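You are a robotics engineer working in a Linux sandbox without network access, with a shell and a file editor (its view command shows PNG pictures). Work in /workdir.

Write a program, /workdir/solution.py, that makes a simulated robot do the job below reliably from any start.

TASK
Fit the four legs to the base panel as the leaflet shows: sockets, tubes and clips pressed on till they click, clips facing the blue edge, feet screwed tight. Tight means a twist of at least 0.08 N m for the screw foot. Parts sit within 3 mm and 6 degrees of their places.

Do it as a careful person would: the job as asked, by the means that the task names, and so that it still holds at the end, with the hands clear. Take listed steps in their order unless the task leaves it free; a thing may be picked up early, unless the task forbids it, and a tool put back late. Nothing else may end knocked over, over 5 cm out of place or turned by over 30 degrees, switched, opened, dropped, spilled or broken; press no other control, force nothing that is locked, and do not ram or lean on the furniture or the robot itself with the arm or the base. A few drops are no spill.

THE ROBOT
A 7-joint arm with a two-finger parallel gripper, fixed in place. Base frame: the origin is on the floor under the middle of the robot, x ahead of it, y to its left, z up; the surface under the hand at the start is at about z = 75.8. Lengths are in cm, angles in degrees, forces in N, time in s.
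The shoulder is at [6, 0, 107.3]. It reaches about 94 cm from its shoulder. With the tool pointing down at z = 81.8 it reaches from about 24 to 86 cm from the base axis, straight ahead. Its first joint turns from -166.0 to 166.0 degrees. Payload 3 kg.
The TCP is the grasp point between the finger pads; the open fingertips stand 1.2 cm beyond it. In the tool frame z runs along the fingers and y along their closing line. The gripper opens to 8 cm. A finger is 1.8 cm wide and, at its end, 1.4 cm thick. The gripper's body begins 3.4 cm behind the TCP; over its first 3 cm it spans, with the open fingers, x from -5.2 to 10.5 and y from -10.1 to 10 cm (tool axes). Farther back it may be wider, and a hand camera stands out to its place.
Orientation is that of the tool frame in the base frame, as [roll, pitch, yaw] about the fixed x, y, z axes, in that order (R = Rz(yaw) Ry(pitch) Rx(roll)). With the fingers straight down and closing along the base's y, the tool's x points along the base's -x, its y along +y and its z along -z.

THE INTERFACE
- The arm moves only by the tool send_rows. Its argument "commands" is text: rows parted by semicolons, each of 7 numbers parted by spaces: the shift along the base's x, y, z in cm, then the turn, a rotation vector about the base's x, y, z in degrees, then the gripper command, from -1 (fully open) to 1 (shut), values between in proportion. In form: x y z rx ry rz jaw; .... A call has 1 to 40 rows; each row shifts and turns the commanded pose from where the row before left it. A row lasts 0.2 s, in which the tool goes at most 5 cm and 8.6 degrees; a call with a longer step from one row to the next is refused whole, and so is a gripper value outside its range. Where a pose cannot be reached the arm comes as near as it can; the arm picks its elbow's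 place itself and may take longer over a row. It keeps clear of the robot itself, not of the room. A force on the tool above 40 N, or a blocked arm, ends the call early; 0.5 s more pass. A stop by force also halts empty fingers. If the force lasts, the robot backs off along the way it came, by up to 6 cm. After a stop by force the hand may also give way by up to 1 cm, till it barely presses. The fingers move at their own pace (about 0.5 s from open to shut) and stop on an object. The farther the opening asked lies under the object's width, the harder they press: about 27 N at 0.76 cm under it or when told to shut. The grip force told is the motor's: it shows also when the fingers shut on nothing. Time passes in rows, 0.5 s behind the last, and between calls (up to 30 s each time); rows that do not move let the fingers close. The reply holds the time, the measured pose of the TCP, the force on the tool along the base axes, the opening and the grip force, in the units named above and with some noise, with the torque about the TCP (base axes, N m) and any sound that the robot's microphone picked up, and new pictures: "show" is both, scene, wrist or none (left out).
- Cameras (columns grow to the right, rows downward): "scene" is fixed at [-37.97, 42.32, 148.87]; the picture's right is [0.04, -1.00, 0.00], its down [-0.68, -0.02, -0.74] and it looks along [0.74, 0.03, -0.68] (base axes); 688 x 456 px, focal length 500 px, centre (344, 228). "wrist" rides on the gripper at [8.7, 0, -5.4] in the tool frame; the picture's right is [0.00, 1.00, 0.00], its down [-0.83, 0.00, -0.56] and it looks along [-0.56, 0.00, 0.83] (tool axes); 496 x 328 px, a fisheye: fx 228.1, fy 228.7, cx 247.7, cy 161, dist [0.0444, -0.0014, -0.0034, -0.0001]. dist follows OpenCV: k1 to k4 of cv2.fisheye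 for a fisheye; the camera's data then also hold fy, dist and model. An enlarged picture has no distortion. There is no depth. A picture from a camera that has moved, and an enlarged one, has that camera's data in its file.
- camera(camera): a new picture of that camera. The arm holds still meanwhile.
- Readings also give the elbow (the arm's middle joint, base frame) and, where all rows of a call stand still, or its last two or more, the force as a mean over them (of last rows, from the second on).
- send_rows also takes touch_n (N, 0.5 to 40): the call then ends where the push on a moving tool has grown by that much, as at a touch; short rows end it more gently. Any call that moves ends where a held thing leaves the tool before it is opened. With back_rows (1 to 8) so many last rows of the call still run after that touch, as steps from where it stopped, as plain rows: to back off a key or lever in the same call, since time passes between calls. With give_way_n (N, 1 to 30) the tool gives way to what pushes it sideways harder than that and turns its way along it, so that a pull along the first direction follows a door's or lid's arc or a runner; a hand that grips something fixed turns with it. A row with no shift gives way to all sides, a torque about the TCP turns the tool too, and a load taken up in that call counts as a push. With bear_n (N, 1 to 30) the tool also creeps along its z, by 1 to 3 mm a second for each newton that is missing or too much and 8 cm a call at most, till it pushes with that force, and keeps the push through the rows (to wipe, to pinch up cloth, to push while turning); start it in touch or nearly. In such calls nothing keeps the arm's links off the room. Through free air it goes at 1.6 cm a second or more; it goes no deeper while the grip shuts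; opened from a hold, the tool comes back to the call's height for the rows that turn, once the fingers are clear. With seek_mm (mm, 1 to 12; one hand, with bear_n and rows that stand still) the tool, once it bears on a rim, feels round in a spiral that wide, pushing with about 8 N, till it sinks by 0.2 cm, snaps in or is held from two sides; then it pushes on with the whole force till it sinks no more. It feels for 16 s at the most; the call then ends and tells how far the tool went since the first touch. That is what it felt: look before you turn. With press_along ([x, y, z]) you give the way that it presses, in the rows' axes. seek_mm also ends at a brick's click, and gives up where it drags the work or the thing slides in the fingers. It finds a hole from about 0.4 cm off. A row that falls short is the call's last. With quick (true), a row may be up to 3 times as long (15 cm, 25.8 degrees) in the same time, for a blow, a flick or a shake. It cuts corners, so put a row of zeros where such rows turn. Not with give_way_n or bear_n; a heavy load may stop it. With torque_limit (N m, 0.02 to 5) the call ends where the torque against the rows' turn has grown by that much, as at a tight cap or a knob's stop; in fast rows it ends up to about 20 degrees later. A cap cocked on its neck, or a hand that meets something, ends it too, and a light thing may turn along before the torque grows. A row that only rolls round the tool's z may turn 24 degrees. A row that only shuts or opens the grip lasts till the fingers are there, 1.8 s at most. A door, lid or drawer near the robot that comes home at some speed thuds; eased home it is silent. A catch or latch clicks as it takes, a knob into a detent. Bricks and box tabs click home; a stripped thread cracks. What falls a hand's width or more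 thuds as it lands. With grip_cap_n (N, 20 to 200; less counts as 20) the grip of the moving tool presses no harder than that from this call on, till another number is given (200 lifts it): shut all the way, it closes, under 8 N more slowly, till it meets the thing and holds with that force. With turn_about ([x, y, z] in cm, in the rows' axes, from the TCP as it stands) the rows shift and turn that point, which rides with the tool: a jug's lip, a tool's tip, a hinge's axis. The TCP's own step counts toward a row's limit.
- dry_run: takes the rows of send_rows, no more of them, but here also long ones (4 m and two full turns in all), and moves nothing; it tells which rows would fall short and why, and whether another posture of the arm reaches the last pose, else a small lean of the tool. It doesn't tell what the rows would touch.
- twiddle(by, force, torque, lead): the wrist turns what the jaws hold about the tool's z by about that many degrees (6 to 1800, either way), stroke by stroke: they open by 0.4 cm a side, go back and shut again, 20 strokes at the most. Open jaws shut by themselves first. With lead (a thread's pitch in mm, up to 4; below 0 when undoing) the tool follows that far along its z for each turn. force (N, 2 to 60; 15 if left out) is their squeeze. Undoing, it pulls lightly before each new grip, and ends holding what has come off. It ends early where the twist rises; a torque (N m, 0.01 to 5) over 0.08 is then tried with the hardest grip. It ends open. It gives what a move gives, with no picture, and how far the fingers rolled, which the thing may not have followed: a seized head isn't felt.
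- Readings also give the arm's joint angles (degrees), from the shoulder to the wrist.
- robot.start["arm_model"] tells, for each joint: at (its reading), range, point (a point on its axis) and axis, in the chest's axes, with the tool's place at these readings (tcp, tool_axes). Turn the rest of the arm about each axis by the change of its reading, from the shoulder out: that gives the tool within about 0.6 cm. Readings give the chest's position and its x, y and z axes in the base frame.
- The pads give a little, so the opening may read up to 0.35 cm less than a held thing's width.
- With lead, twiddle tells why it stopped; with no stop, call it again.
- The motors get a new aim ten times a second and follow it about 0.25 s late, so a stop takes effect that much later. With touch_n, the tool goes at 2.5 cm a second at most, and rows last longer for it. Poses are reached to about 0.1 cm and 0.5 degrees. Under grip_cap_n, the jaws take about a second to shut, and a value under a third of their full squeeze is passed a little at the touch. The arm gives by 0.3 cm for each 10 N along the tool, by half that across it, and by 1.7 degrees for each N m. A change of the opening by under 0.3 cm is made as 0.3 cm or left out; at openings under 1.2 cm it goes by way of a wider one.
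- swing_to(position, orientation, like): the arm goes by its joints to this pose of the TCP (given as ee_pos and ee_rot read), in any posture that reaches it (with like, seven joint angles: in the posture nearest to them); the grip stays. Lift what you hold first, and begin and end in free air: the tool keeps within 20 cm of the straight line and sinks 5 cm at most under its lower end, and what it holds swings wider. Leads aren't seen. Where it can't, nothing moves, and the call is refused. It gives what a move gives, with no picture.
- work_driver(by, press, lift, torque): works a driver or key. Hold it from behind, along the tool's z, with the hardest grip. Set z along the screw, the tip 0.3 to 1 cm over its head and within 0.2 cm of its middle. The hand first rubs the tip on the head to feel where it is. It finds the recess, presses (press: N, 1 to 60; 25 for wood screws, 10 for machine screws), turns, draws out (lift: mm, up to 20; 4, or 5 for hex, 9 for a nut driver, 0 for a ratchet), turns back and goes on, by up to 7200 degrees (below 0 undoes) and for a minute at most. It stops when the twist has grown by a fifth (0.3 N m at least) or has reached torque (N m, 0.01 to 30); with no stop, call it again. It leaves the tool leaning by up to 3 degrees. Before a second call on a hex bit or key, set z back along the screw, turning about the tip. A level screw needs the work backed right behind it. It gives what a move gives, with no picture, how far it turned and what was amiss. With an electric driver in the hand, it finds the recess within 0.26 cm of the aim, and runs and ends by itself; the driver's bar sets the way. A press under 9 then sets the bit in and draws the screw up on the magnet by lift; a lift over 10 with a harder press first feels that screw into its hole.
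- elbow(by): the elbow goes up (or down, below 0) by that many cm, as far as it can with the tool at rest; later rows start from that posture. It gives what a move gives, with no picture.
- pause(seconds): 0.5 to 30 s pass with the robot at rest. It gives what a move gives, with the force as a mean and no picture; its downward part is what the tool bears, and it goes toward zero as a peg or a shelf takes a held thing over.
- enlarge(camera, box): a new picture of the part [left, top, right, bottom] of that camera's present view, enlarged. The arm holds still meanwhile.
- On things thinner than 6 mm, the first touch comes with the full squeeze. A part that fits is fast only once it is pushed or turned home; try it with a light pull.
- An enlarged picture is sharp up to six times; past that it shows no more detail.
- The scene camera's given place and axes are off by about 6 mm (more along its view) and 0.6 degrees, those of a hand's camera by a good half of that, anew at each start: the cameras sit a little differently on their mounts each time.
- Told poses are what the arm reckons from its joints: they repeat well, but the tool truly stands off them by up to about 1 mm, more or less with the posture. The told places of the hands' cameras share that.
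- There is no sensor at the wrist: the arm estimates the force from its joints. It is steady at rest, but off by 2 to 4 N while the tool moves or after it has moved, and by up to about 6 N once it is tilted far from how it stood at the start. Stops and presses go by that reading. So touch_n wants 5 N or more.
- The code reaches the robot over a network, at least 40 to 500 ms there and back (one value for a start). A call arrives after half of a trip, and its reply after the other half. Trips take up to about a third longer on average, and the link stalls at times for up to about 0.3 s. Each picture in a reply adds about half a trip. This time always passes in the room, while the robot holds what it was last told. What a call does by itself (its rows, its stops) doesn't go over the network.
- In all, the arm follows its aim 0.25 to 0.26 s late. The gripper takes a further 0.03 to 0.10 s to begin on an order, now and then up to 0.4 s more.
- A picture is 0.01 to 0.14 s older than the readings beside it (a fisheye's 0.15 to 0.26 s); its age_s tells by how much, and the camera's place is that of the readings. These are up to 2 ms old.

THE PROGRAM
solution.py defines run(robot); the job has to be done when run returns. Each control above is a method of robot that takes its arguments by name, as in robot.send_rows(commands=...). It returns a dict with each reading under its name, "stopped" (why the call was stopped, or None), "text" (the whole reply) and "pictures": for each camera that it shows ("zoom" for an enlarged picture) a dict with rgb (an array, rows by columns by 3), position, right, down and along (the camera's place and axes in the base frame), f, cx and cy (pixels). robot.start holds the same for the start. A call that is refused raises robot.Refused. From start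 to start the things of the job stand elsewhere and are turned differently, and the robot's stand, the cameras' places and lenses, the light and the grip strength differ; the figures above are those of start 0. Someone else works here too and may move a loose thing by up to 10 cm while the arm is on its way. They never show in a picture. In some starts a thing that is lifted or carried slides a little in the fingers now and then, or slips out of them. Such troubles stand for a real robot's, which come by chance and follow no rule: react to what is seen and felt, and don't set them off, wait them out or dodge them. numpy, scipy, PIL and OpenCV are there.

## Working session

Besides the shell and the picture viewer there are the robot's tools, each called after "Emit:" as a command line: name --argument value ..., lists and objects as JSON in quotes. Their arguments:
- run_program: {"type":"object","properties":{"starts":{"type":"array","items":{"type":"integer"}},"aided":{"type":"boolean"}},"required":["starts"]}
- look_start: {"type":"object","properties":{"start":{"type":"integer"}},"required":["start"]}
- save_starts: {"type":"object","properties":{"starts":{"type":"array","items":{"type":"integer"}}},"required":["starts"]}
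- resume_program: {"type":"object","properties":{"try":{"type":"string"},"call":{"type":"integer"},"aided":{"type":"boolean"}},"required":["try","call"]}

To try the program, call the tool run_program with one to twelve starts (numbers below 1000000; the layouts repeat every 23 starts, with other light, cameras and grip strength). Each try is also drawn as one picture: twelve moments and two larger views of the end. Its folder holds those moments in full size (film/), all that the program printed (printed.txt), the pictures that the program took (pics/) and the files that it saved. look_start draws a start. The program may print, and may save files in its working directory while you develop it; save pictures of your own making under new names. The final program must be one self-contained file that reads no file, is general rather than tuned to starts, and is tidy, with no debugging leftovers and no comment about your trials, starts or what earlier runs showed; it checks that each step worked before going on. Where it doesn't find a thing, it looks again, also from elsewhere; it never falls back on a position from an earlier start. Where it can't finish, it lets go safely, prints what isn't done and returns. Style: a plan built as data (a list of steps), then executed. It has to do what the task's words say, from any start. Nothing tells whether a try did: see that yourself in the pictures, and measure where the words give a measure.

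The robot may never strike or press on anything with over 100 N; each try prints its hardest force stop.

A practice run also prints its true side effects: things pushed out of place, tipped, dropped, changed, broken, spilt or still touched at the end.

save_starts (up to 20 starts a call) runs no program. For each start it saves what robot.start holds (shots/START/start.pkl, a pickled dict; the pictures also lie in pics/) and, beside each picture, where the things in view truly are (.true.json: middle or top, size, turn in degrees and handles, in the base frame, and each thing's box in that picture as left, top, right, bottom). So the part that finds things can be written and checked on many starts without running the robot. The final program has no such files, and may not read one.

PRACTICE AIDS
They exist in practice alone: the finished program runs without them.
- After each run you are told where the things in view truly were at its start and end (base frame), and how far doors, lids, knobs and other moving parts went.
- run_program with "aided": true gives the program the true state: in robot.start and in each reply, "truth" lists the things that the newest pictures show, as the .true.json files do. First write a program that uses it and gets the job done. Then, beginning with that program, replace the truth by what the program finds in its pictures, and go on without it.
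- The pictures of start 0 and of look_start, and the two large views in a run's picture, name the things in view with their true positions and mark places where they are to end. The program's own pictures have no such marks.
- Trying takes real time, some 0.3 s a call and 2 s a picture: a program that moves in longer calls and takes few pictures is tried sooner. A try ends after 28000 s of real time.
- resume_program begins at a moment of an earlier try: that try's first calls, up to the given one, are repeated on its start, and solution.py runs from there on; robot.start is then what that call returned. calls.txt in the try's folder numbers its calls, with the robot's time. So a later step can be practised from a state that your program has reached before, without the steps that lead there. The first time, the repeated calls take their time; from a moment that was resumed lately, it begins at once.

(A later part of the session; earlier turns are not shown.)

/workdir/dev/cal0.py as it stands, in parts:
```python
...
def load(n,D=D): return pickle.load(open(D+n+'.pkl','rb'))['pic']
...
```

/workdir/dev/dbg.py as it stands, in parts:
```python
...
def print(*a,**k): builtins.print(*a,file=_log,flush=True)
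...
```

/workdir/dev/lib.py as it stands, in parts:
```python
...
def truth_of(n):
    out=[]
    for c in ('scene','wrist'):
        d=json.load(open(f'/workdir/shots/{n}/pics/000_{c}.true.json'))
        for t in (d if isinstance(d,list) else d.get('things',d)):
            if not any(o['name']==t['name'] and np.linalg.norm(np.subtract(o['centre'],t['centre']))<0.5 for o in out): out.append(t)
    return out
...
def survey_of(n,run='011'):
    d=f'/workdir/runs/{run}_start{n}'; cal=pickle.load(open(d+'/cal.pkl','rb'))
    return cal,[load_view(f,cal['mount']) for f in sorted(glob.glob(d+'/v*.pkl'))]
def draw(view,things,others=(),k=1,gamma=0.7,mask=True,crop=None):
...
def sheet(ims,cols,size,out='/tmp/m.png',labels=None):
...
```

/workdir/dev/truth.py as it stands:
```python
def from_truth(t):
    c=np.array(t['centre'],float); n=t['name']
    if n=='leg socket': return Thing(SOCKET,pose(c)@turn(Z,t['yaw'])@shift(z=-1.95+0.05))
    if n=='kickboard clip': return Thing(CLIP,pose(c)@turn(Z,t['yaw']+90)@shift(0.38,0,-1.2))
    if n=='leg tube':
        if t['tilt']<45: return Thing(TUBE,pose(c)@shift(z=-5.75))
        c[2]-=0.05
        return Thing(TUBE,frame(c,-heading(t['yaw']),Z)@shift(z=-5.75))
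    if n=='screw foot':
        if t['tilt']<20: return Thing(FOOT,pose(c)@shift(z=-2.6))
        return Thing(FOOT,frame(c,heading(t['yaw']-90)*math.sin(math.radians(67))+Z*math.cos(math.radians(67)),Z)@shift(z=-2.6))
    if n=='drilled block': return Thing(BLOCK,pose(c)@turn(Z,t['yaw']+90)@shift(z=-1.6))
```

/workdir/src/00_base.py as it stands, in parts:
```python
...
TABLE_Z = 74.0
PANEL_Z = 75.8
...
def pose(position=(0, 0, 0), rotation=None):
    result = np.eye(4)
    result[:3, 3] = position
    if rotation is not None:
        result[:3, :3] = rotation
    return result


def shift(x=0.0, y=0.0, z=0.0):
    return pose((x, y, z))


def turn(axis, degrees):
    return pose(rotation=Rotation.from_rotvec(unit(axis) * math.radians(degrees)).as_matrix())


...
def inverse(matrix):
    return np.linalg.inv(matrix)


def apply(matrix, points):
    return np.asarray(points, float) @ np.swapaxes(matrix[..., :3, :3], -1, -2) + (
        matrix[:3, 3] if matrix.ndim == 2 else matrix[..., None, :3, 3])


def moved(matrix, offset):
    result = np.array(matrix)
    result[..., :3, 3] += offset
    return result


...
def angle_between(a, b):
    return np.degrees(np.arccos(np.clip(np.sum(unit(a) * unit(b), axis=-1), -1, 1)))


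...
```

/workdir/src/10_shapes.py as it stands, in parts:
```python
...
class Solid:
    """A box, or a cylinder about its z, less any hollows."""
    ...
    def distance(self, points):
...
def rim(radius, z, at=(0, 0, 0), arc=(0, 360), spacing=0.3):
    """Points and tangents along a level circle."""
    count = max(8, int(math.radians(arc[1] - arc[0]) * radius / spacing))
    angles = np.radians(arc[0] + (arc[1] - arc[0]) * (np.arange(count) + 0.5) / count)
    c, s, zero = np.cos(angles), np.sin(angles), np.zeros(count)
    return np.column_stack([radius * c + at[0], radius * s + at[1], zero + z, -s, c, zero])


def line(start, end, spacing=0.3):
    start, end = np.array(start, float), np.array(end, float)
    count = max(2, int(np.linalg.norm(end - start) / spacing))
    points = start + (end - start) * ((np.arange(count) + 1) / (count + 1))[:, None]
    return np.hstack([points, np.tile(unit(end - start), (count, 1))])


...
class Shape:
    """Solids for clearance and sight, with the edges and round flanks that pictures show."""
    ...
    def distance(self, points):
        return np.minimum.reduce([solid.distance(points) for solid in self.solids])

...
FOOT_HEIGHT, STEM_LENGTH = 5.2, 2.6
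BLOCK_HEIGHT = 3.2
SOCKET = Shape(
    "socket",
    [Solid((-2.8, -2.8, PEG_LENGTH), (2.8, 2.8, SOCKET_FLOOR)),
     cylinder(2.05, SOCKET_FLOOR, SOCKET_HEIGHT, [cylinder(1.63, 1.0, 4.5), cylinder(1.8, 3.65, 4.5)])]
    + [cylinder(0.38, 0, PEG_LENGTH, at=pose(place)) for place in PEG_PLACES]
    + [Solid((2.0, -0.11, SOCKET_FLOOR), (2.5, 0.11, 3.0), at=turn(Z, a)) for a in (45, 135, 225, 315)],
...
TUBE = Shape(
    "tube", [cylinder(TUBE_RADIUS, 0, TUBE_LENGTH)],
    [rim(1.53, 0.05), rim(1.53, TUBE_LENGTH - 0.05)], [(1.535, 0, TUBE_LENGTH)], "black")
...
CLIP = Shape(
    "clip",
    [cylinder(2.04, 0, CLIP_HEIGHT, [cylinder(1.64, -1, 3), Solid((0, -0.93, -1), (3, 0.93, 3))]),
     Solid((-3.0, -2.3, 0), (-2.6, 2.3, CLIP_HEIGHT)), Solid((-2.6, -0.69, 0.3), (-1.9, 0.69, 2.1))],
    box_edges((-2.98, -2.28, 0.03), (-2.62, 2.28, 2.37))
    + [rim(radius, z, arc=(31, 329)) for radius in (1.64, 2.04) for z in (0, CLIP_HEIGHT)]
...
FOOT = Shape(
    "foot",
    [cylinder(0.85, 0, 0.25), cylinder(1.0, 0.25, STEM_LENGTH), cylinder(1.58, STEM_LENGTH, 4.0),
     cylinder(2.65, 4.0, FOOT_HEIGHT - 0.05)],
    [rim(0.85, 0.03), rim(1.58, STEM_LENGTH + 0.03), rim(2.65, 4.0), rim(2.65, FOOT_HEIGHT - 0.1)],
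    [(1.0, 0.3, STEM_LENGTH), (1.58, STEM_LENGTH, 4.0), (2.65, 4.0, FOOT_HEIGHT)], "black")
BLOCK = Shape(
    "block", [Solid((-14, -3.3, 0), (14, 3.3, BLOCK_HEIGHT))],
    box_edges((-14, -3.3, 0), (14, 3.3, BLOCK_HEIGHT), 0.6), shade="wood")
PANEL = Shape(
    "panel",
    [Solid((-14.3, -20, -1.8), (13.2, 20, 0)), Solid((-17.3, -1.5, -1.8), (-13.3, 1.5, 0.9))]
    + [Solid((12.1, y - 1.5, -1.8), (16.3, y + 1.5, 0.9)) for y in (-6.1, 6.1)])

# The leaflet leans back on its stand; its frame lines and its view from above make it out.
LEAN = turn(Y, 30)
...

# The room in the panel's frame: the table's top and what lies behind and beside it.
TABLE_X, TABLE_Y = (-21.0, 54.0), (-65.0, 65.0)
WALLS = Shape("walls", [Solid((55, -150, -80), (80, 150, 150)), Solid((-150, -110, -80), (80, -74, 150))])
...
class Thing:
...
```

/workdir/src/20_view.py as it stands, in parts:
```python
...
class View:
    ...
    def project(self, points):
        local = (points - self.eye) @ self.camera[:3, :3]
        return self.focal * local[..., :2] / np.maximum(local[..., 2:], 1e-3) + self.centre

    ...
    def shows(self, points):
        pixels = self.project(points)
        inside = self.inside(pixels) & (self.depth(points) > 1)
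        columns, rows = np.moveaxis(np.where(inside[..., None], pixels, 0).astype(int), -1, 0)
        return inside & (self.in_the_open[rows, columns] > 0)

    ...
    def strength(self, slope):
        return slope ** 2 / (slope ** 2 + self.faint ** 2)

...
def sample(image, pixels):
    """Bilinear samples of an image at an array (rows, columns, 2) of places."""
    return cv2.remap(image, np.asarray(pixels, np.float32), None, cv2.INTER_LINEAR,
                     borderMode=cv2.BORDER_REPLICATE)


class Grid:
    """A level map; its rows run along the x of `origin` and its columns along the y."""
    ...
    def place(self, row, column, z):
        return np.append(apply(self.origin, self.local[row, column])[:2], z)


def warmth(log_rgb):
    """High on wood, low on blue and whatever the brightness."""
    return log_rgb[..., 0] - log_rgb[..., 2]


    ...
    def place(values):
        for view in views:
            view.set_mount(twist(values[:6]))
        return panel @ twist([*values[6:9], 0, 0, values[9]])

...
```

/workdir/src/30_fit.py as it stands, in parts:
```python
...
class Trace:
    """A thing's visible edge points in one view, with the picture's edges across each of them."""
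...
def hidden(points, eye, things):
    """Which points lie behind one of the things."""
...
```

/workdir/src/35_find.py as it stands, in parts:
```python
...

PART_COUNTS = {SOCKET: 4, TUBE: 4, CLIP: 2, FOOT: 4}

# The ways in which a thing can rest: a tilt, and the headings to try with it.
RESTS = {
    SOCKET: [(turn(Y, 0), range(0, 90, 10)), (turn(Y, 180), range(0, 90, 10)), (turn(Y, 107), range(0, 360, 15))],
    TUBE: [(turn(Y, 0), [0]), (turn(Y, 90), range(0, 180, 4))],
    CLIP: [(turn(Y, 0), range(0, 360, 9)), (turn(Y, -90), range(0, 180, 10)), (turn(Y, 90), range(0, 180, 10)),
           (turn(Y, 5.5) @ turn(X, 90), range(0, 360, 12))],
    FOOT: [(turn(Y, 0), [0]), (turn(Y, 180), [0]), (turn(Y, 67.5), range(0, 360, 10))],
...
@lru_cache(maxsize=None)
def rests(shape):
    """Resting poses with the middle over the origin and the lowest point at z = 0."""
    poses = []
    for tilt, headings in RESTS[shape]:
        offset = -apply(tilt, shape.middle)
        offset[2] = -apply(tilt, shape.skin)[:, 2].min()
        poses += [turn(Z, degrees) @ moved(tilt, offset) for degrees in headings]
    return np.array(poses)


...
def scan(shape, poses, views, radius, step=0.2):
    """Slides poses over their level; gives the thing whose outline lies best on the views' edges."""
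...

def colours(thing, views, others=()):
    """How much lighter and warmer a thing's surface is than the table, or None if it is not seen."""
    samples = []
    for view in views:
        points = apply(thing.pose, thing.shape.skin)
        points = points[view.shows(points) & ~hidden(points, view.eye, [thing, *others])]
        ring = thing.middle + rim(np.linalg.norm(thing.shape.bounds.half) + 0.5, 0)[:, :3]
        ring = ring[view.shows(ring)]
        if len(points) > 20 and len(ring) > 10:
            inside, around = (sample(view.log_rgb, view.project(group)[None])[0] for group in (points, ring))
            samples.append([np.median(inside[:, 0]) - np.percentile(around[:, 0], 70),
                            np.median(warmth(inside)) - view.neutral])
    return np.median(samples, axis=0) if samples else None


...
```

View /tmp/m.png

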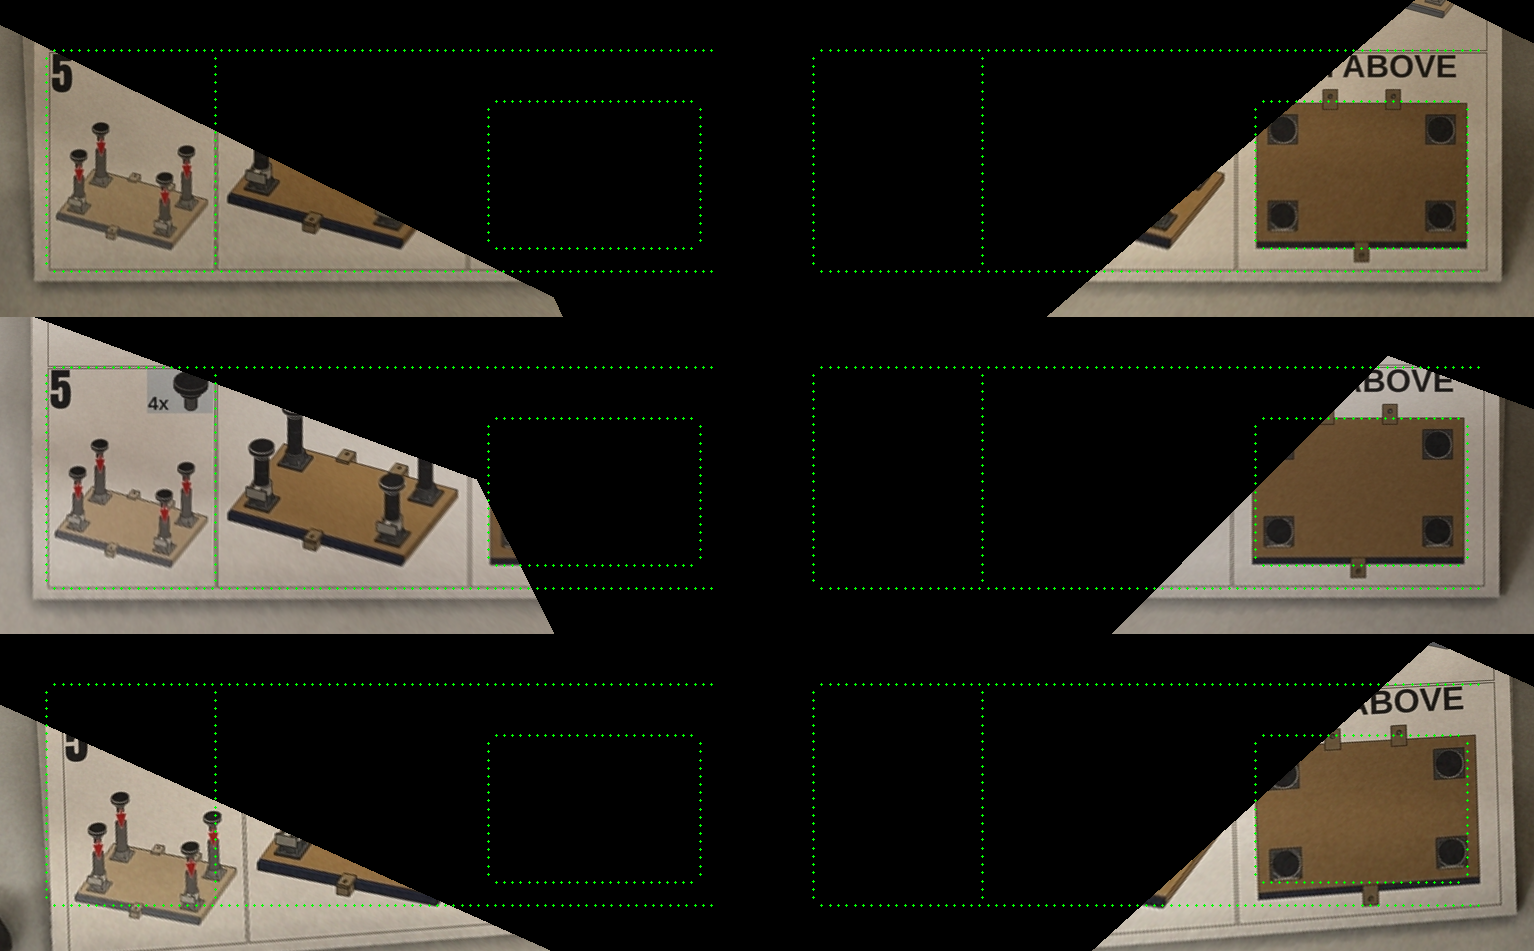

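```bash
cd /workdir && python3 - <<'EOF'
s=open('src/10_shapes.py').read()
a=s.index("# The leaflet leans"); b=s.index("# The room in the panel")
s=s[:a]+'''# The leaflet leans back on its stand; its lower edge and its view from above make it out.
LEAN = shift(z=0.5) @ turn(Y, 30)
LEAFLET = Shape(
    "leaflet", [Solid((0, -21.2, 0), (0.3, 21.2, 30.2), at=LEAN), Solid((0, -21.2, 0), (19, 21.2, 0.4)),
                Solid((7, -21.2, 0), (19, 21.2, 10))],
    [line(apply(LEAN, (0, *start)), apply(LEAN, (0, *end)), spacing) for start, end, spacing in (
        ((-6.3, 2.1), (-19.0, 2.1), 0.4), ((-6.3, 10.85), (-19.0, 10.85), 0.4), ((-6.3, 2.1), (-6.3, 10.85), 0.4),
        ((-19.0, 2.1), (-19.0, 10.85), 0.4), ((-21.0, 0.1), (21.0, 0.1), 1.0))])

'''+s[b:]
open('src/10_shapes.py','w').write(s)
s=open('src/35_find.py').read()
s=s.replace('''def rests(shape):
    """Resting poses with the middle over the origin and the lowest point at z = 0."""
    poses = []
    for tilt, headings in RESTS[shape]:
        offset = -apply(tilt, shape.middle)
        offset[2] = -apply(tilt, shape.skin)[:, 2].min()
        poses += [turn(Z, degrees) @ moved(tilt, offset) for degrees in headings]
    return np.array(poses)
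''','''def rests(shape):
    """Resting poses, one array for each way, with the middle over the origin and the base at z = 0."""
    ways = []
    for tilt, headings in RESTS[shape]:
        offset = -apply(tilt, shape.middle)
        offset[2] = -apply(tilt, shape.skin)[:, 2].min()
        ways.append(np.array([turn(Z, degrees) @ moved(tilt, offset) for degrees in headings]))
    return ways
''')
s=s.replace('''PART_COUNTS = {SOCKET: 4, TUBE: 4, CLIP: 2, FOOT: 4}
''','''COUNTS = {SOCKET: 4, TUBE: 4, CLIP: 2, FOOT: 4, BLOCK: 2}
TILE = 4.4
CONVINCING = 0.42

# The ranges of lightness and warmth, against the table's, that go with each shade.
SHADES = {"black": ((-9, -0.45), (-9, 0.25)), "grey": ((-9, -0.4), (-9, 0.25)),
          "white": ((-0.45, 9), (-9, 0.25)), "wood": ((-9, 9), (0.25, 9))}
''')
s=s[:s.index("def colours")]+'''def has_its_colour(thing, views, others=()):
    samples = []
    for view in views:
        points = apply(thing.pose, thing.shape.skin)
        points = points[view.shows(points) & ~hidden(points, view.eye, [thing, *others])]
        ring = thing.middle + rim(np.linalg.norm(thing.shape.bounds.half) + 0.5, 0)[:, :3]
        ring = ring[view.shows(ring)]
        if len(points) > 20 and len(ring) > 10:
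            inside, around = (sample(view.log_rgb, view.project(group)[None])[0] for group in (points, ring))
            samples.append([np.median(inside[:, 0]) - np.percentile(around[:, 0], 70),
                            np.median(warmth(inside)) - view.neutral])
    return bool(samples) and all(
        low < value < high for value, (low, high) in zip(np.median(samples, axis=0), SHADES[thing.shape.shade]))


def best_views(views, point, count=3):
    """The views that show the surroundings of a point best."""
    patch = point + [[0, 0, 0], [3, 3, 0], [3, -3, 0], [-3, 3, 0], [-3, -3, 0]]
    worth = [view.shows(patch).sum() - angle_between(view.eye - point, Z) / 60 for view in views]
    return [views[index] for index in np.argsort(worth)[::-1][:count] if worth[index] > 1.3]


def could_show(shape, views, point):
    """A quick test of whether a thing's colour and some edges are to be seen around a point."""
    patch = point + 0.25 * np.stack(np.meshgrid(range(-13, 14), range(-13, 14), [0]), -1)[:, :, 0]
    pixels = views[0].project(patch)
    colour = sample(views[0].log_rgb, pixels)
    woody = warmth(colour) - views[0].neutral > 0.25
    if shape.shade == "wood":
        return woody.mean() > 0.25
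    edges = views[0].strength(np.linalg.norm(sample(views[0].gradient, pixels), axis=-1)) > 0.5
    dark = colour[..., 0] < np.percentile(views[0].log_rgb[::8, ::8, 0], 70) - 0.5
    return edges.sum() > 15 and (~woody & (dark == (shape.shade != "white"))).sum() > 25


def distinct(things, apart):
    """The best of the things that lie at about the same place."""
    kept = []
    for thing in sorted(things, key=lambda thing: -thing.score):
        if all(np.linalg.norm(thing.middle - other.middle) > apart for other in kept):
            kept.append(thing)
    return kept


class Bench:
    """What is known to stand on the table."""

    def __init__(self, panel):
        self.panel = Thing(PANEL, panel, fitted=True)
        self.things = [self.panel, Thing(WALLS, panel, fitted=True)]

    def all_of(self, shape):
        return [thing for thing in self.things if thing.shape is shape]

    def besides(self, thing):
        return [other for other in self.things if other is not thing]

    def missing(self, shape):
        return COUNTS[shape] - len(self.all_of(shape))

    def levels(self, point, margin):
        """The heights at which something may rest near a point: table, panel, block or a block's hole."""
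        low = np.append(point[:2], TABLE_Z + 0.9)
        levels = [TABLE_Z] if self.panel.distance(low + 0.0 * Z) > -0.85 else []
        if self.panel.distance(low) < margin:
            levels.append(PANEL_Z)
        if any(block.distance(low) < margin for block in self.all_of(BLOCK)):
            levels += [TABLE_Z + BLOCK_HEIGHT - STEM_LENGTH, TABLE_Z + BLOCK_HEIGHT]
        return levels

    def tiles(self):
        grid = Grid(self.panel.pose, (TABLE_X[0] + 1, TABLE_X[1]), (TABLE_Y[0] + 1, TABLE_Y[1]), TILE)
        points = grid.points(TABLE_Z).reshape(-1, 3)
        free = np.hypot(points[:, 0], points[:, 1]) < 102
        for leaflet in self.all_of(LEAFLET):
            free &= leaflet.distance(points) > 0.5
        return points[free]

    def find_leaflet(self, views):
        guesses = []
        for u, v in itertools.product(np.arange(18, 46, 4), np.arange(-32, 33, 4)):
            base = self.panel.pose @ shift(u, v, TABLE_Z - PANEL_Z)
            poses = np.array([base @ turn(Z, degrees) for degrees in np.arange(-24, 24.1, 1.0)])
            guesses.append(scan(LEAFLET, poses, best_views(views, apply(base, (3, -13, 6)), 2), 2.0))
        fits = [fit(guess, views, freedom=(1.5, 1.5, 0.1, 0.3, 0.3, 5)) for guess in distinct(guesses, 1)[:6]]
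        best = max(fits, key=lambda thing: thing.score)
        if best.score > CONVINCING:
            self.things.append(best)

    def refine(self, thing, views):
        """The thing fitted as lying on a level, or freely if that suits the views much better."""
        others = self.besides(thing)
        free = fit(thing, views, others, (1.5, 1.5, 0.5, 8, 8, 30))
        base = apply(thing.pose, thing.shape.skin)[:, 2].min()
        level = min(self.levels(free.middle, 1.5), key=lambda z: abs(z - base - (free.middle - thing.middle)[2]))
        flat = fit(replace(thing, pose=moved(thing.pose, (level - base) * Z)), views, others)
        return free if len(views) > 1 and free.score > flat.score + 0.08 else flat

    def has_room_for(self, thing):
        points = apply(thing.pose, thing.shape.skin)
        upright = thing.pose[2, 2] > 0.9 and thing.shape in (TUBE, FOOT)
        return all(np.mean(other.distance(points) < -0.15) < 0.04 and other.distance(thing.middle) > -0.15
                   and (other.shape in (PANEL, WALLS, LEAFLET, BLOCK) or thing.shape is BLOCK
                        or np.linalg.norm(other.middle - thing.middle) > 2.2)
                   for other in self.things if not (upright and other.shape is BLOCK))

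    def search(self, views, shapes):
        """Adds the missing things of these shapes that the views show."""
        tiles = [(point, best_views(views, point + 2.5 * Z)) for point in self.tiles()]
        found = []
        for shape in shapes:
            if self.missing(shape) <= 0:
                continue
            likely = [(point, seen) for point, seen in tiles if seen and could_show(shape, seen, point + 2.5 * Z)]
            for poses in rests(shape):
                guesses = [scan(shape, moved(poses, np.append(point[:2], level)), seen, TILE / 2)
                           for point, seen in likely for level in self.levels(point, TILE / 2)
                           if shape is not BLOCK or level == TABLE_Z]
                guesses = [guess for guess in distinct(guesses, 2) if guess.score > 0.28 and self.has_room_for(guess)]
                for guess in guesses[:self.missing(shape) + 4]:
                    seen = best_views(views, guess.middle, 4)
                    thing = self.refine(guess, seen)
                    if thing.score > CONVINCING and has_its_colour(thing, seen, self.things):
                        found.append(thing)
        for thing in sorted(found, key=lambda thing: -thing.score):
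            if self.missing(thing.shape) > 0 and self.has_room_for(thing):
                self.things.append(thing)

    def take_stock(self, views):
        """Brings the loose things up to date and looks for what is missing."""
        for thing in [thing for thing in self.things if thing.shape in COUNTS and not thing.fitted]:
            seen = [view for view in best_views(views, thing.middle, 4)
                    if Trace(thing, view, self.besides(thing), 0.1).share > 0.6]
            if seen:
                again = self.refine(thing, seen)
                if again.score > max(CONVINCING, 0.7 * min(thing.score, 0.8)):
                    thing.pose = again.pose
                else:
                    self.things.remove(thing)
        if not self.all_of(LEAFLET):
            self.find_leaflet(views)
        self.search(views, [BLOCK])
        self.search(views, [SOCKET, TUBE, CLIP, FOOT])
'''
s=s.replace("self.panel.distance(low + 0.0 * Z) > -0.85 else []","self.panel.distance(low) > -0.85 else []")
open('src/35_find.py','w').write(s)
EOF
cat > dev/t_find.py <<'EOF'
exec(open('/workdir/dev/lib.py').read())
for n in map(int,sys.argv[1:]):
    cal,views=survey_of(n); truth=[from_truth(t) for t in truth_of(n)]; t0=time.time()
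    b=Bench(cal['panel']); b.take_stock(views); out=[]
    for t in b.things[2:]:
        d=min([np.linalg.norm(o.middle-t.middle) for o in truth if o.shape is t.shape] or [0])
        out.append('%s%.2f%s'%(t.shape.name[0],t.score,'' if d<0.4 or t.shape is BLOCK else '!%.1f'%d)+('' if abs(t.pose[2,2])>0.9999 or abs(t.pose[2,2])<0.01 else '^%.0f'%angle_between(t.pose[:3,2],Z)))
    print(n,[b.missing(s) for s in COUNTS],' '.join(out),'%.0fs'%(time.time()-t0),flush=True)
    pickle.dump([(t.shape.name,t.pose) for t in b.things],open(f'/workdir/dev/layout{n}.pkl','wb'))
EOF
export OMP_NUM_THREADS=1; (python3 dev/t_find.py 0 4 5 7 8 > /tmp/a.txt 2>&1 & python3 dev/t_find.py 9 11 13 14 16 > /tmp/b.txt 2>&1; wait; cat /tmp/a.txt /tmp/b.txt)
```

```text
0 [0, 0, 0, 0, 0] l0.89 b0.79 b0.71 t0.83 f0.83 f0.82 t0.77 t0.73!23.6 c0.71 c0.70 f0.70^68 s0.65 t0.64 s0.60 s0.58 f0.55 s0.54 37s
4 [0, 0, 0, 0, 0] l0.91 b0.84 b0.78 t0.91 t0.89 f0.86 f0.86 f0.83 t0.79 c0.76 t0.75 f0.74!4.1^176 c0.74 s0.67 s0.67 s0.65 s0.63 33s
5 [0, 0, 0, 0, 0] l0.87 b0.81 b0.69 t0.85 t0.82 f0.80 t0.80 f0.77 f0.72 f0.70 c0.68 t0.67 c0.64 s0.61 s0.57 s0.56 s0.56!43.3^107 34s
7 [0, 0, 0, 0, 0] l0.89 b0.82 b0.74 t0.82 f0.79 f0.79 t0.76 c0.74 f0.72 c0.72 t0.69 t0.66 s0.63 s0.58 s0.58 f0.57 s0.49 34s
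8 [0, 0, 0, 0, 0] l0.64 b0.81 b0.74 t0.88 f0.85 f0.84 f0.83 t0.79 t0.76 c0.74 t0.73 c0.72 s0.70 f0.66 s0.62 s0.62 s0.61 37s
9 [0, 0, 0, 0, 0] l0.87 b0.67 b0.67 f0.86 t0.84 t0.83 c0.77 t0.74 t0.73 c0.71 f0.70^68 f0.69 s0.56 s0.55 f0.50 s0.47 s0.44 37s
11 [0, 0, 0, 0, 0] l0.88 b0.74 b0.73 t0.88 f0.87 f0.87 f0.87 t0.86 t0.84 f0.84 c0.75 c0.74 t0.73 s0.65 s0.62 s0.59 s0.58!15.0^107 35s
13 [0, 0, 0, 0, 0] l0.91 b0.84 b0.82 t0.93 t0.90 t0.89 f0.88 t0.88 f0.87 f0.86 c0.80 c0.78 s0.76!0.8^174 s0.75 s0.73!1.1^176 s0.72 f0.67 34s
14 [0, 0, 0, 0, 0] l0.92 b0.88 b0.87 t0.89 f0.88 f0.87 f0.86 t0.86 t0.84 f0.84 c0.83 t0.81 c0.77 s0.73 s0.71 s0.67!1.2^174 s0.67 35s
16 [0, 0, 0, 0, 0] l0.65 b0.77 b0.72 t0.92 f0.88 t0.88 f0.87 f0.86 t0.85 t0.85 f0.84 c0.76 c0.75 s0.67 s0.66!1.4^172 s0.63 s0.59 35s
```

```bash
cd /workdir && cat > /tmp/t.py <<'EOF'
exec(open('/workdir/dev/lib.py').read())
S={s.name:s for s in (SOCKET,TUBE,CLIP,FOOT,BLOCK,PANEL,WALLS,LEAFLET)}; ims=[];lab=[]
for n in (0,4,5,11,13):
    cal,views=survey_of(n); truth=[from_truth(t) for t in truth_of(n)]
    things=[Thing(S[a],p) for a,p in pickle.load(open(f'dev/layout{n}.pkl','rb'))]
    for t in things:
        if t.shape in (SOCKET,TUBE,CLIP,FOOT) and min(np.linalg.norm(o.middle-t.middle) for o in truth if o.shape is t.shape)>0.4:
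            print(n,t.shape.name,apply(inverse(cal['panel']),t.middle))
            for v in best_views(views,t.middle,2): ims.append(draw(v,[t],things,k=3,crop=(t.middle,8))); lab.append(n)
sheet(ims,6,250,labels=lab)
EOF
python3 /tmp/t.py
```

```text
0 tube [11.63 65.84 -0.25]
4 foot [ 1.58 44.8   4.84]
5 socket [-22.3  -32.55   0.75]
11 socket [-22.27 -34.8    0.75]
13 socket [-6.04 49.44 -0.6 ]
13 socket [ -6.65 -25.95  -0.99]
```

View /tmp/m.png

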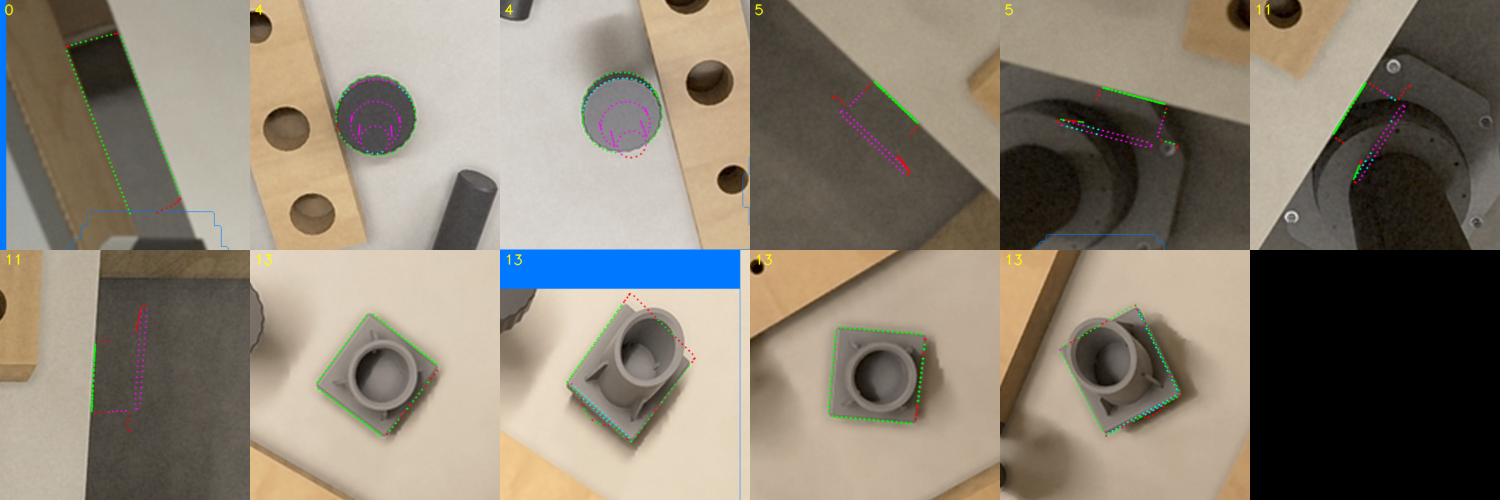

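```bash
cd /workdir; ls; wc -l src/*.py dev/*.py; cat src/00_base.py src/10_shapes.py
```

```text
dev
pics
runs
shots
solution.py
src
start0
  100 src/00_base.py
  203 src/10_shapes.py
  232 src/20_view.py
  119 src/30_fit.py
  210 src/35_find.py
  148 src/40_arm.py
  165 src/50_motion.py
  145 src/60_plan.py
   47 dev/cal0.py
   37 dev/cal1.py
   20 dev/dbg.py
   23 dev/e1.py
   21 dev/e2.py
   23 dev/e3.py
   42 dev/e4.py
   16 dev/e5.py
   54 dev/e6.py
   19 dev/e7.py
   40 dev/lib.py
   17 dev/maps.py
    8 dev/mont.py
   30 dev/t_dims.py
    9 dev/t_find.py
   14 dev/t_ik.py
   13 dev/t_panel.py
   22 dev/t_plan.py
   12 dev/truth.py
    9 dev/vm.py
   71 dev/x0.py
 1869 total
"""Fits four legs (socket, tube, clip, screw foot) to a base panel.

The hand camera is calibrated on the panel's holes, the table is surveyed, and a list of steps is
worked off. Each step looks at its part, plans a grip, measures the part in the hand, fits it and
checks the result. Lengths are in cm, forces in N, angles in degrees; poses are 4 x 4 matrices.
"""
import heapq
import itertools
import math
from dataclasses import dataclass, field, replace
from functools import cached_property, lru_cache

import cv2
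import numpy as np
from scipy import ndimage
from scipy.optimize import least_squares
from scipy.spatial import cKDTree
from scipy.spatial.transform import Rotation

TABLE_Z = 74.0
PANEL_Z = 75.8
X, Y, Z = np.eye(3)

# Panel frame: origin on its top, amid the legs; x leads away from the blue edge.
LEG_PLACES = np.array([[8.2, 15.0, 0], [8.2, -15.0, 0], [-8.2, 15.0, 0], [-8.2, -15.0, 0]])
PEG_PLACES = np.array([[a, b, 0] for a in (-1.6, 1.6) for b in (-1.6, 1.6)])
HOLE_PLACES = (LEG_PLACES[:, None] + PEG_PLACES).reshape(-1, 3)


class Trouble(Exception):
    """An action did not work out; the step may be tried again."""


# ---------------------------------------------------------------- geometry

def unit(v):
    v = np.asarray(v, float)
    return v / np.maximum(np.linalg.norm(v, axis=-1, keepdims=True), 1e-12)


def pose(position=(0, 0, 0), rotation=None):
    result = np.eye(4)
    result[:3, 3] = position
    if rotation is not None:
        result[:3, :3] = rotation
    return result


def shift(x=0.0, y=0.0, z=0.0):
    return pose((x, y, z))


def turn(axis, degrees):
    return pose(rotation=Rotation.from_rotvec(unit(axis) * math.radians(degrees)).as_matrix())


def twist(vector):
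    """The pose for a shift and a rotation vector (radians)."""
    return pose(vector[:3], Rotation.from_rotvec(vector[3:6]).as_matrix())


def frame(position, z_axis, x_hint):
    z_axis = unit(z_axis)
    y_axis = unit(np.cross(z_axis, x_hint))
    return pose(position, np.column_stack([np.cross(y_axis, z_axis), y_axis, z_axis]))


def inverse(matrix):
    return np.linalg.inv(matrix)


def apply(matrix, points):
    return np.asarray(points, float) @ np.swapaxes(matrix[..., :3, :3], -1, -2) + (
        matrix[:3, 3] if matrix.ndim == 2 else matrix[..., None, :3, 3])


def moved(matrix, offset):
    result = np.array(matrix)
    result[..., :3, 3] += offset
    return result


def heading(degrees):
    return np.array([math.cos(math.radians(degrees)), math.sin(math.radians(degrees)), 0.0])


def bearing(vector):
    return math.degrees(math.atan2(vector[1], vector[0]))


def angle_between(a, b):
    return np.degrees(np.arccos(np.clip(np.sum(unit(a) * unit(b), axis=-1), -1, 1)))


def difference(start, end):
    """Shift and rotation vector (degrees, base axes) that lead from one pose to another."""
    rotation = Rotation.from_matrix(end[:3, :3] @ start[:3, :3].T)
    return end[:3, 3] - start[:3, 3], np.degrees(rotation.as_rotvec())


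# ---------------------------------------------------------------- shapes

class Solid:
    """A box, or a cylinder about its z, less any hollows."""

    def __init__(self, low, high, is_round=False, hollows=(), at=None):
        low, high = np.array(low, float), np.array(high, float)
        self.pose = (np.eye(4) if at is None else at) @ pose((low + high) / 2)
        self.back = inverse(self.pose)
        self.half, self.is_round, self.hollows = (high - low) / 2, is_round, hollows

    def distance(self, points):
        local = np.abs(apply(self.back, points))
        if self.is_round:
            gaps = [np.hypot(local[..., 0], local[..., 1]) - self.half[0], local[..., 2] - self.half[2]]
        else:
            gaps = [local[..., axis] - self.half[axis] for axis in range(3)]
        distance = np.sqrt(sum(np.maximum(gap, 0) ** 2 for gap in gaps))
        distance += np.minimum(np.maximum.reduce(gaps), 0)
        for hollow in self.hollows:
            distance = np.maximum(distance, -hollow.distance(points))
        return distance

    def span(self, eye, rays):
        """How far along each ray the outer form is entered and left."""
        start, way = apply(self.back, eye), rays @ self.pose[:3, :3]
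        way = np.where(np.abs(way) < 1e-9, 1e-9, way)
        first, second = (-self.half - start) / way, (self.half - start) / way
        enter, leave = np.minimum(first, second), np.maximum(first, second)
        if not self.is_round:
            return enter.max(-1), leave.min(-1)
        square = (way[..., :2] ** 2).sum(-1)
        middle = -(way[..., :2] @ start[:2]) / square
        root = middle ** 2 - (start[:2] @ start[:2] - self.half[0] ** 2) / square
        reach = np.where(root > 0, np.sqrt(np.abs(root)), -1e6)
        return np.maximum(middle - reach, enter[..., 2]), np.minimum(middle + reach, leave[..., 2])

    def hit(self, eye, rays):
        enter, leave = self.span(eye, rays)
        gaps = [hollow.span(eye, rays) for hollow in self.hollows]
        for gap_start, gap_end in gaps * len(gaps):
            enter = np.where((gap_start <= enter) & (enter < gap_end), gap_end, enter)
        return np.where((enter < leave) & (leave > 0), enter, np.inf)

    def skin(self, spacing):
        """Points all over the surface."""
        ticks = [np.linspace(-h, h, int(np.ceil(2 * h / spacing)) + 1) for h in self.half]
        points = np.stack(np.meshgrid(*ticks, indexing="ij"), -1).reshape(-1, 3)
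        points = points[(np.abs(points) > self.half - 1e-6).any(1)]
        if self.is_round:
            points[:, :2] = unit(points[:, :2]) * np.abs(points[:, :2]).max(1, keepdims=True)
        points = apply(self.pose, points)
        return points[self.distance(points) < 0.01]


def cylinder(radius, bottom, top, hollows=(), at=None):
    return Solid((-radius, -radius, bottom), (radius, radius, top), True, hollows, at)


def rim(radius, z, at=(0, 0, 0), arc=(0, 360), spacing=0.3):
    """Points and tangents along a level circle."""
    count = max(8, int(math.radians(arc[1] - arc[0]) * radius / spacing))
    angles = np.radians(arc[0] + (arc[1] - arc[0]) * (np.arange(count) + 0.5) / count)
    c, s, zero = np.cos(angles), np.sin(angles), np.zeros(count)
    return np.column_stack([radius * c + at[0], radius * s + at[1], zero + z, -s, c, zero])


def line(start, end, spacing=0.3):
    start, end = np.array(start, float), np.array(end, float)
    count = max(2, int(np.linalg.norm(end - start) / spacing))
    points = start + (end - start) * ((np.arange(count) + 1) / (count + 1))[:, None]
    return np.hstack([points, np.tile(unit(end - start), (count, 1))])


def box_edges(low, high, spacing=0.3):
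    corners = list(itertools.product(*zip(low, high)))
    return [line(a, b, spacing) for a, b in itertools.combinations(corners, 2)
            if sum(p != q for p, q in zip(a, b)) == 1]


class Shape:
    """Solids for clearance and sight, with the edges and round flanks that pictures show."""

    def __init__(self, name, solids, edges=(), flanks=(), shade="any"):
        self.name, self.solids, self.flanks, self.shade = name, solids, flanks, shade
        self.edges = np.vstack(edges) if len(edges) else np.zeros((0, 6))
        corners = np.vstack([apply(solid.pose, solid.half * list(itertools.product((-1, 1), repeat=3)))
                             for solid in solids])
        self.bounds = Solid(corners.min(0), corners.max(0))
        self.middle = self.bounds.pose[:3, 3]

    def distance(self, points):
        return np.minimum.reduce([solid.distance(points) for solid in self.solids])

    def hit(self, eye, rays):
        return np.minimum.reduce([solid.hit(eye, rays) for solid in self.solids])

    @cached_property
    def skin(self):
        return np.vstack([solid.skin(0.6) for solid in self.solids])


SOCKET_HEIGHT, PEG_LENGTH, SOCKET_FLOOR = 3.9, 1.1, 1.5
TUBE_LENGTH, TUBE_RADIUS = 11.5, 1.55
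CLIP_HEIGHT = 2.4
FOOT_HEIGHT, STEM_LENGTH = 5.2, 2.6
BLOCK_HEIGHT = 3.2

SOCKET = Shape(
    "socket",
    [Solid((-2.8, -2.8, PEG_LENGTH), (2.8, 2.8, SOCKET_FLOOR)),
     cylinder(2.05, SOCKET_FLOOR, SOCKET_HEIGHT, [cylinder(1.63, 1.0, 4.5), cylinder(1.8, 3.65, 4.5)])]
    + [cylinder(0.38, 0, PEG_LENGTH, at=pose(place)) for place in PEG_PLACES]
    + [Solid((2.0, -0.11, SOCKET_FLOOR), (2.5, 0.11, 3.0), at=turn(Z, a)) for a in (45, 135, 225, 315)],
    box_edges((-2.78, -2.78, 1.17), (2.78, 2.78, 1.46))
    + [rim(2.04, SOCKET_HEIGHT), rim(1.8, SOCKET_HEIGHT), rim(1.63, 3.6, spacing=0.6)],
    [(2.04, SOCKET_FLOOR, SOCKET_HEIGHT)], "grey")

TUBE = Shape(
    "tube", [cylinder(TUBE_RADIUS, 0, TUBE_LENGTH)],
    [rim(1.53, 0.05), rim(1.53, TUBE_LENGTH - 0.05)], [(1.535, 0, TUBE_LENGTH)], "black")

# The clip's gap opens along its x; the plate is on the other side.
CLIP = Shape(
    "clip",
    [cylinder(2.04, 0, CLIP_HEIGHT, [cylinder(1.64, -1, 3), Solid((0, -0.93, -1), (3, 0.93, 3))]),
     Solid((-3.0, -2.3, 0), (-2.6, 2.3, CLIP_HEIGHT)), Solid((-2.6, -0.69, 0.3), (-1.9, 0.69, 2.1))],
    box_edges((-2.98, -2.28, 0.03), (-2.62, 2.28, 2.37))
    + [rim(radius, z, arc=(31, 329)) for radius in (1.64, 2.04) for z in (0, CLIP_HEIGHT)]
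    + [line((1.42, side * 0.82, z), (1.77, side * 1.02, z), 0.12) for side in (-1, 1) for z in (0, CLIP_HEIGHT)],
    [(2.04, 0, CLIP_HEIGHT)], "white")

FOOT = Shape(
    "foot",
    [cylinder(0.85, 0, 0.25), cylinder(1.0, 0.25, STEM_LENGTH), cylinder(1.58, STEM_LENGTH, 4.0),
     cylinder(2.65, 4.0, FOOT_HEIGHT - 0.05)],
    [rim(0.85, 0.03), rim(1.58, STEM_LENGTH + 0.03), rim(2.65, 4.0), rim(2.65, FOOT_HEIGHT - 0.1)],
    [(1.0, 0.3, STEM_LENGTH), (1.58, STEM_LENGTH, 4.0), (2.65, 4.0, FOOT_HEIGHT)], "black")

BLOCK = Shape(
    "block", [Solid((-14, -3.3, 0), (14, 3.3, BLOCK_HEIGHT))],
    box_edges((-14, -3.3, 0), (14, 3.3, BLOCK_HEIGHT), 0.6), shade="wood")

PANEL = Shape(
    "panel",
    [Solid((-14.3, -20, -1.8), (13.2, 20, 0)), Solid((-17.3, -1.5, -1.8), (-13.3, 1.5, 0.9))]
    + [Solid((12.1, y - 1.5, -1.8), (16.3, y + 1.5, 0.9)) for y in (-6.1, 6.1)])

# The leaflet leans back on its stand; its lower edge and its view from above make it out.
LEAN = shift(z=0.5) @ turn(Y, 30)
LEAFLET = Shape(
    "leaflet", [Solid((0, -21.2, 0), (0.3, 21.2, 30.2), at=LEAN), Solid((0, -21.2, 0), (19, 21.2, 0.4)),
                Solid((7, -21.2, 0), (19, 21.2, 10))],
    [line(apply(LEAN, (0, *start)), apply(LEAN, (0, *end)), spacing) for start, end, spacing in (
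        ((-6.3, 2.1), (-19.0, 2.1), 0.4), ((-6.3, 10.85), (-19.0, 10.85), 0.4), ((-6.3, 2.1), (-6.3, 10.85), 0.4),
        ((-19.0, 2.1), (-19.0, 10.85), 0.4), ((-21.0, 0.1), (21.0, 0.1), 1.0))])

# The room in the panel's frame: the table's top and what lies behind and beside it.
TABLE_X, TABLE_Y = (-21.0, 54.0), (-65.0, 65.0)
WALLS = Shape("walls", [Solid((55, -150, -80), (80, 150, 150)), Solid((-150, -110, -80), (80, -74, 150))])


def hand_shape(opening):
    """The gripper with its camera, in the tool's frame."""
    solids = []
    for side in (np.eye(4), turn(Z, 180)):
        at = side @ shift(y=opening / 2)
        solids += [Solid((-0.9, 0, -0.9), (0.9, 1.5, 1.2), at=at),
                   Solid((-1.0, 0.4, -1.7), (1.0, 2.0, -0.9), at=at),
                   Solid((-1.1, 0.8, -3.4), (1.1, 2.6, -1.7), at=at)]
    return Shape("hand", solids + HAND_BODY)


HAND_BODY = [
    Solid((-2.1, -10.1, -6.0), (2.1, 10.1, -3.4)), Solid((-3.0, -10.2, -11.5), (3.0, 10.2, -6.0)),
    Solid((-5.2, -2.2, -8.8), (-2.7, 2.2, -4.2)), Solid((7.5, -1.5, -8.3), (11.1, 1.5, -4.4)),
    Solid((3.0, -0.7, -10.3), (7.5, 0.7, -6.3)), cylinder(4.6, -28.0, -10.5),
    Solid((3.0, -2.2, -15.5), (11.5, 2.2, -11.0), at=turn(Z, -45))]

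# The hand camera in the tool's frame (right, down, along), and its fisheye lens.
CAMERA = pose((8.7, 0, -5.4), np.array([[0, 1, 0], [-0.827, 0, -0.562], [-0.562, 0, 0.827]]).T)


@dataclass(eq=False)
class Thing:
    shape: Shape
    pose: np.ndarray
    score: float = 1.0
    fitted: bool = False
    ends_known: bool = False
    failures: int = 0

    @property
    def middle(self):
        return apply(self.pose, self.shape.middle)

    def distance(self, points):
        return self.shape.distance(apply(inverse(self.pose), points))

    def hit(self, eye, rays):
        return self.shape.hit(apply(inverse(self.pose), eye), rays @ self.pose[:3, :3])
```

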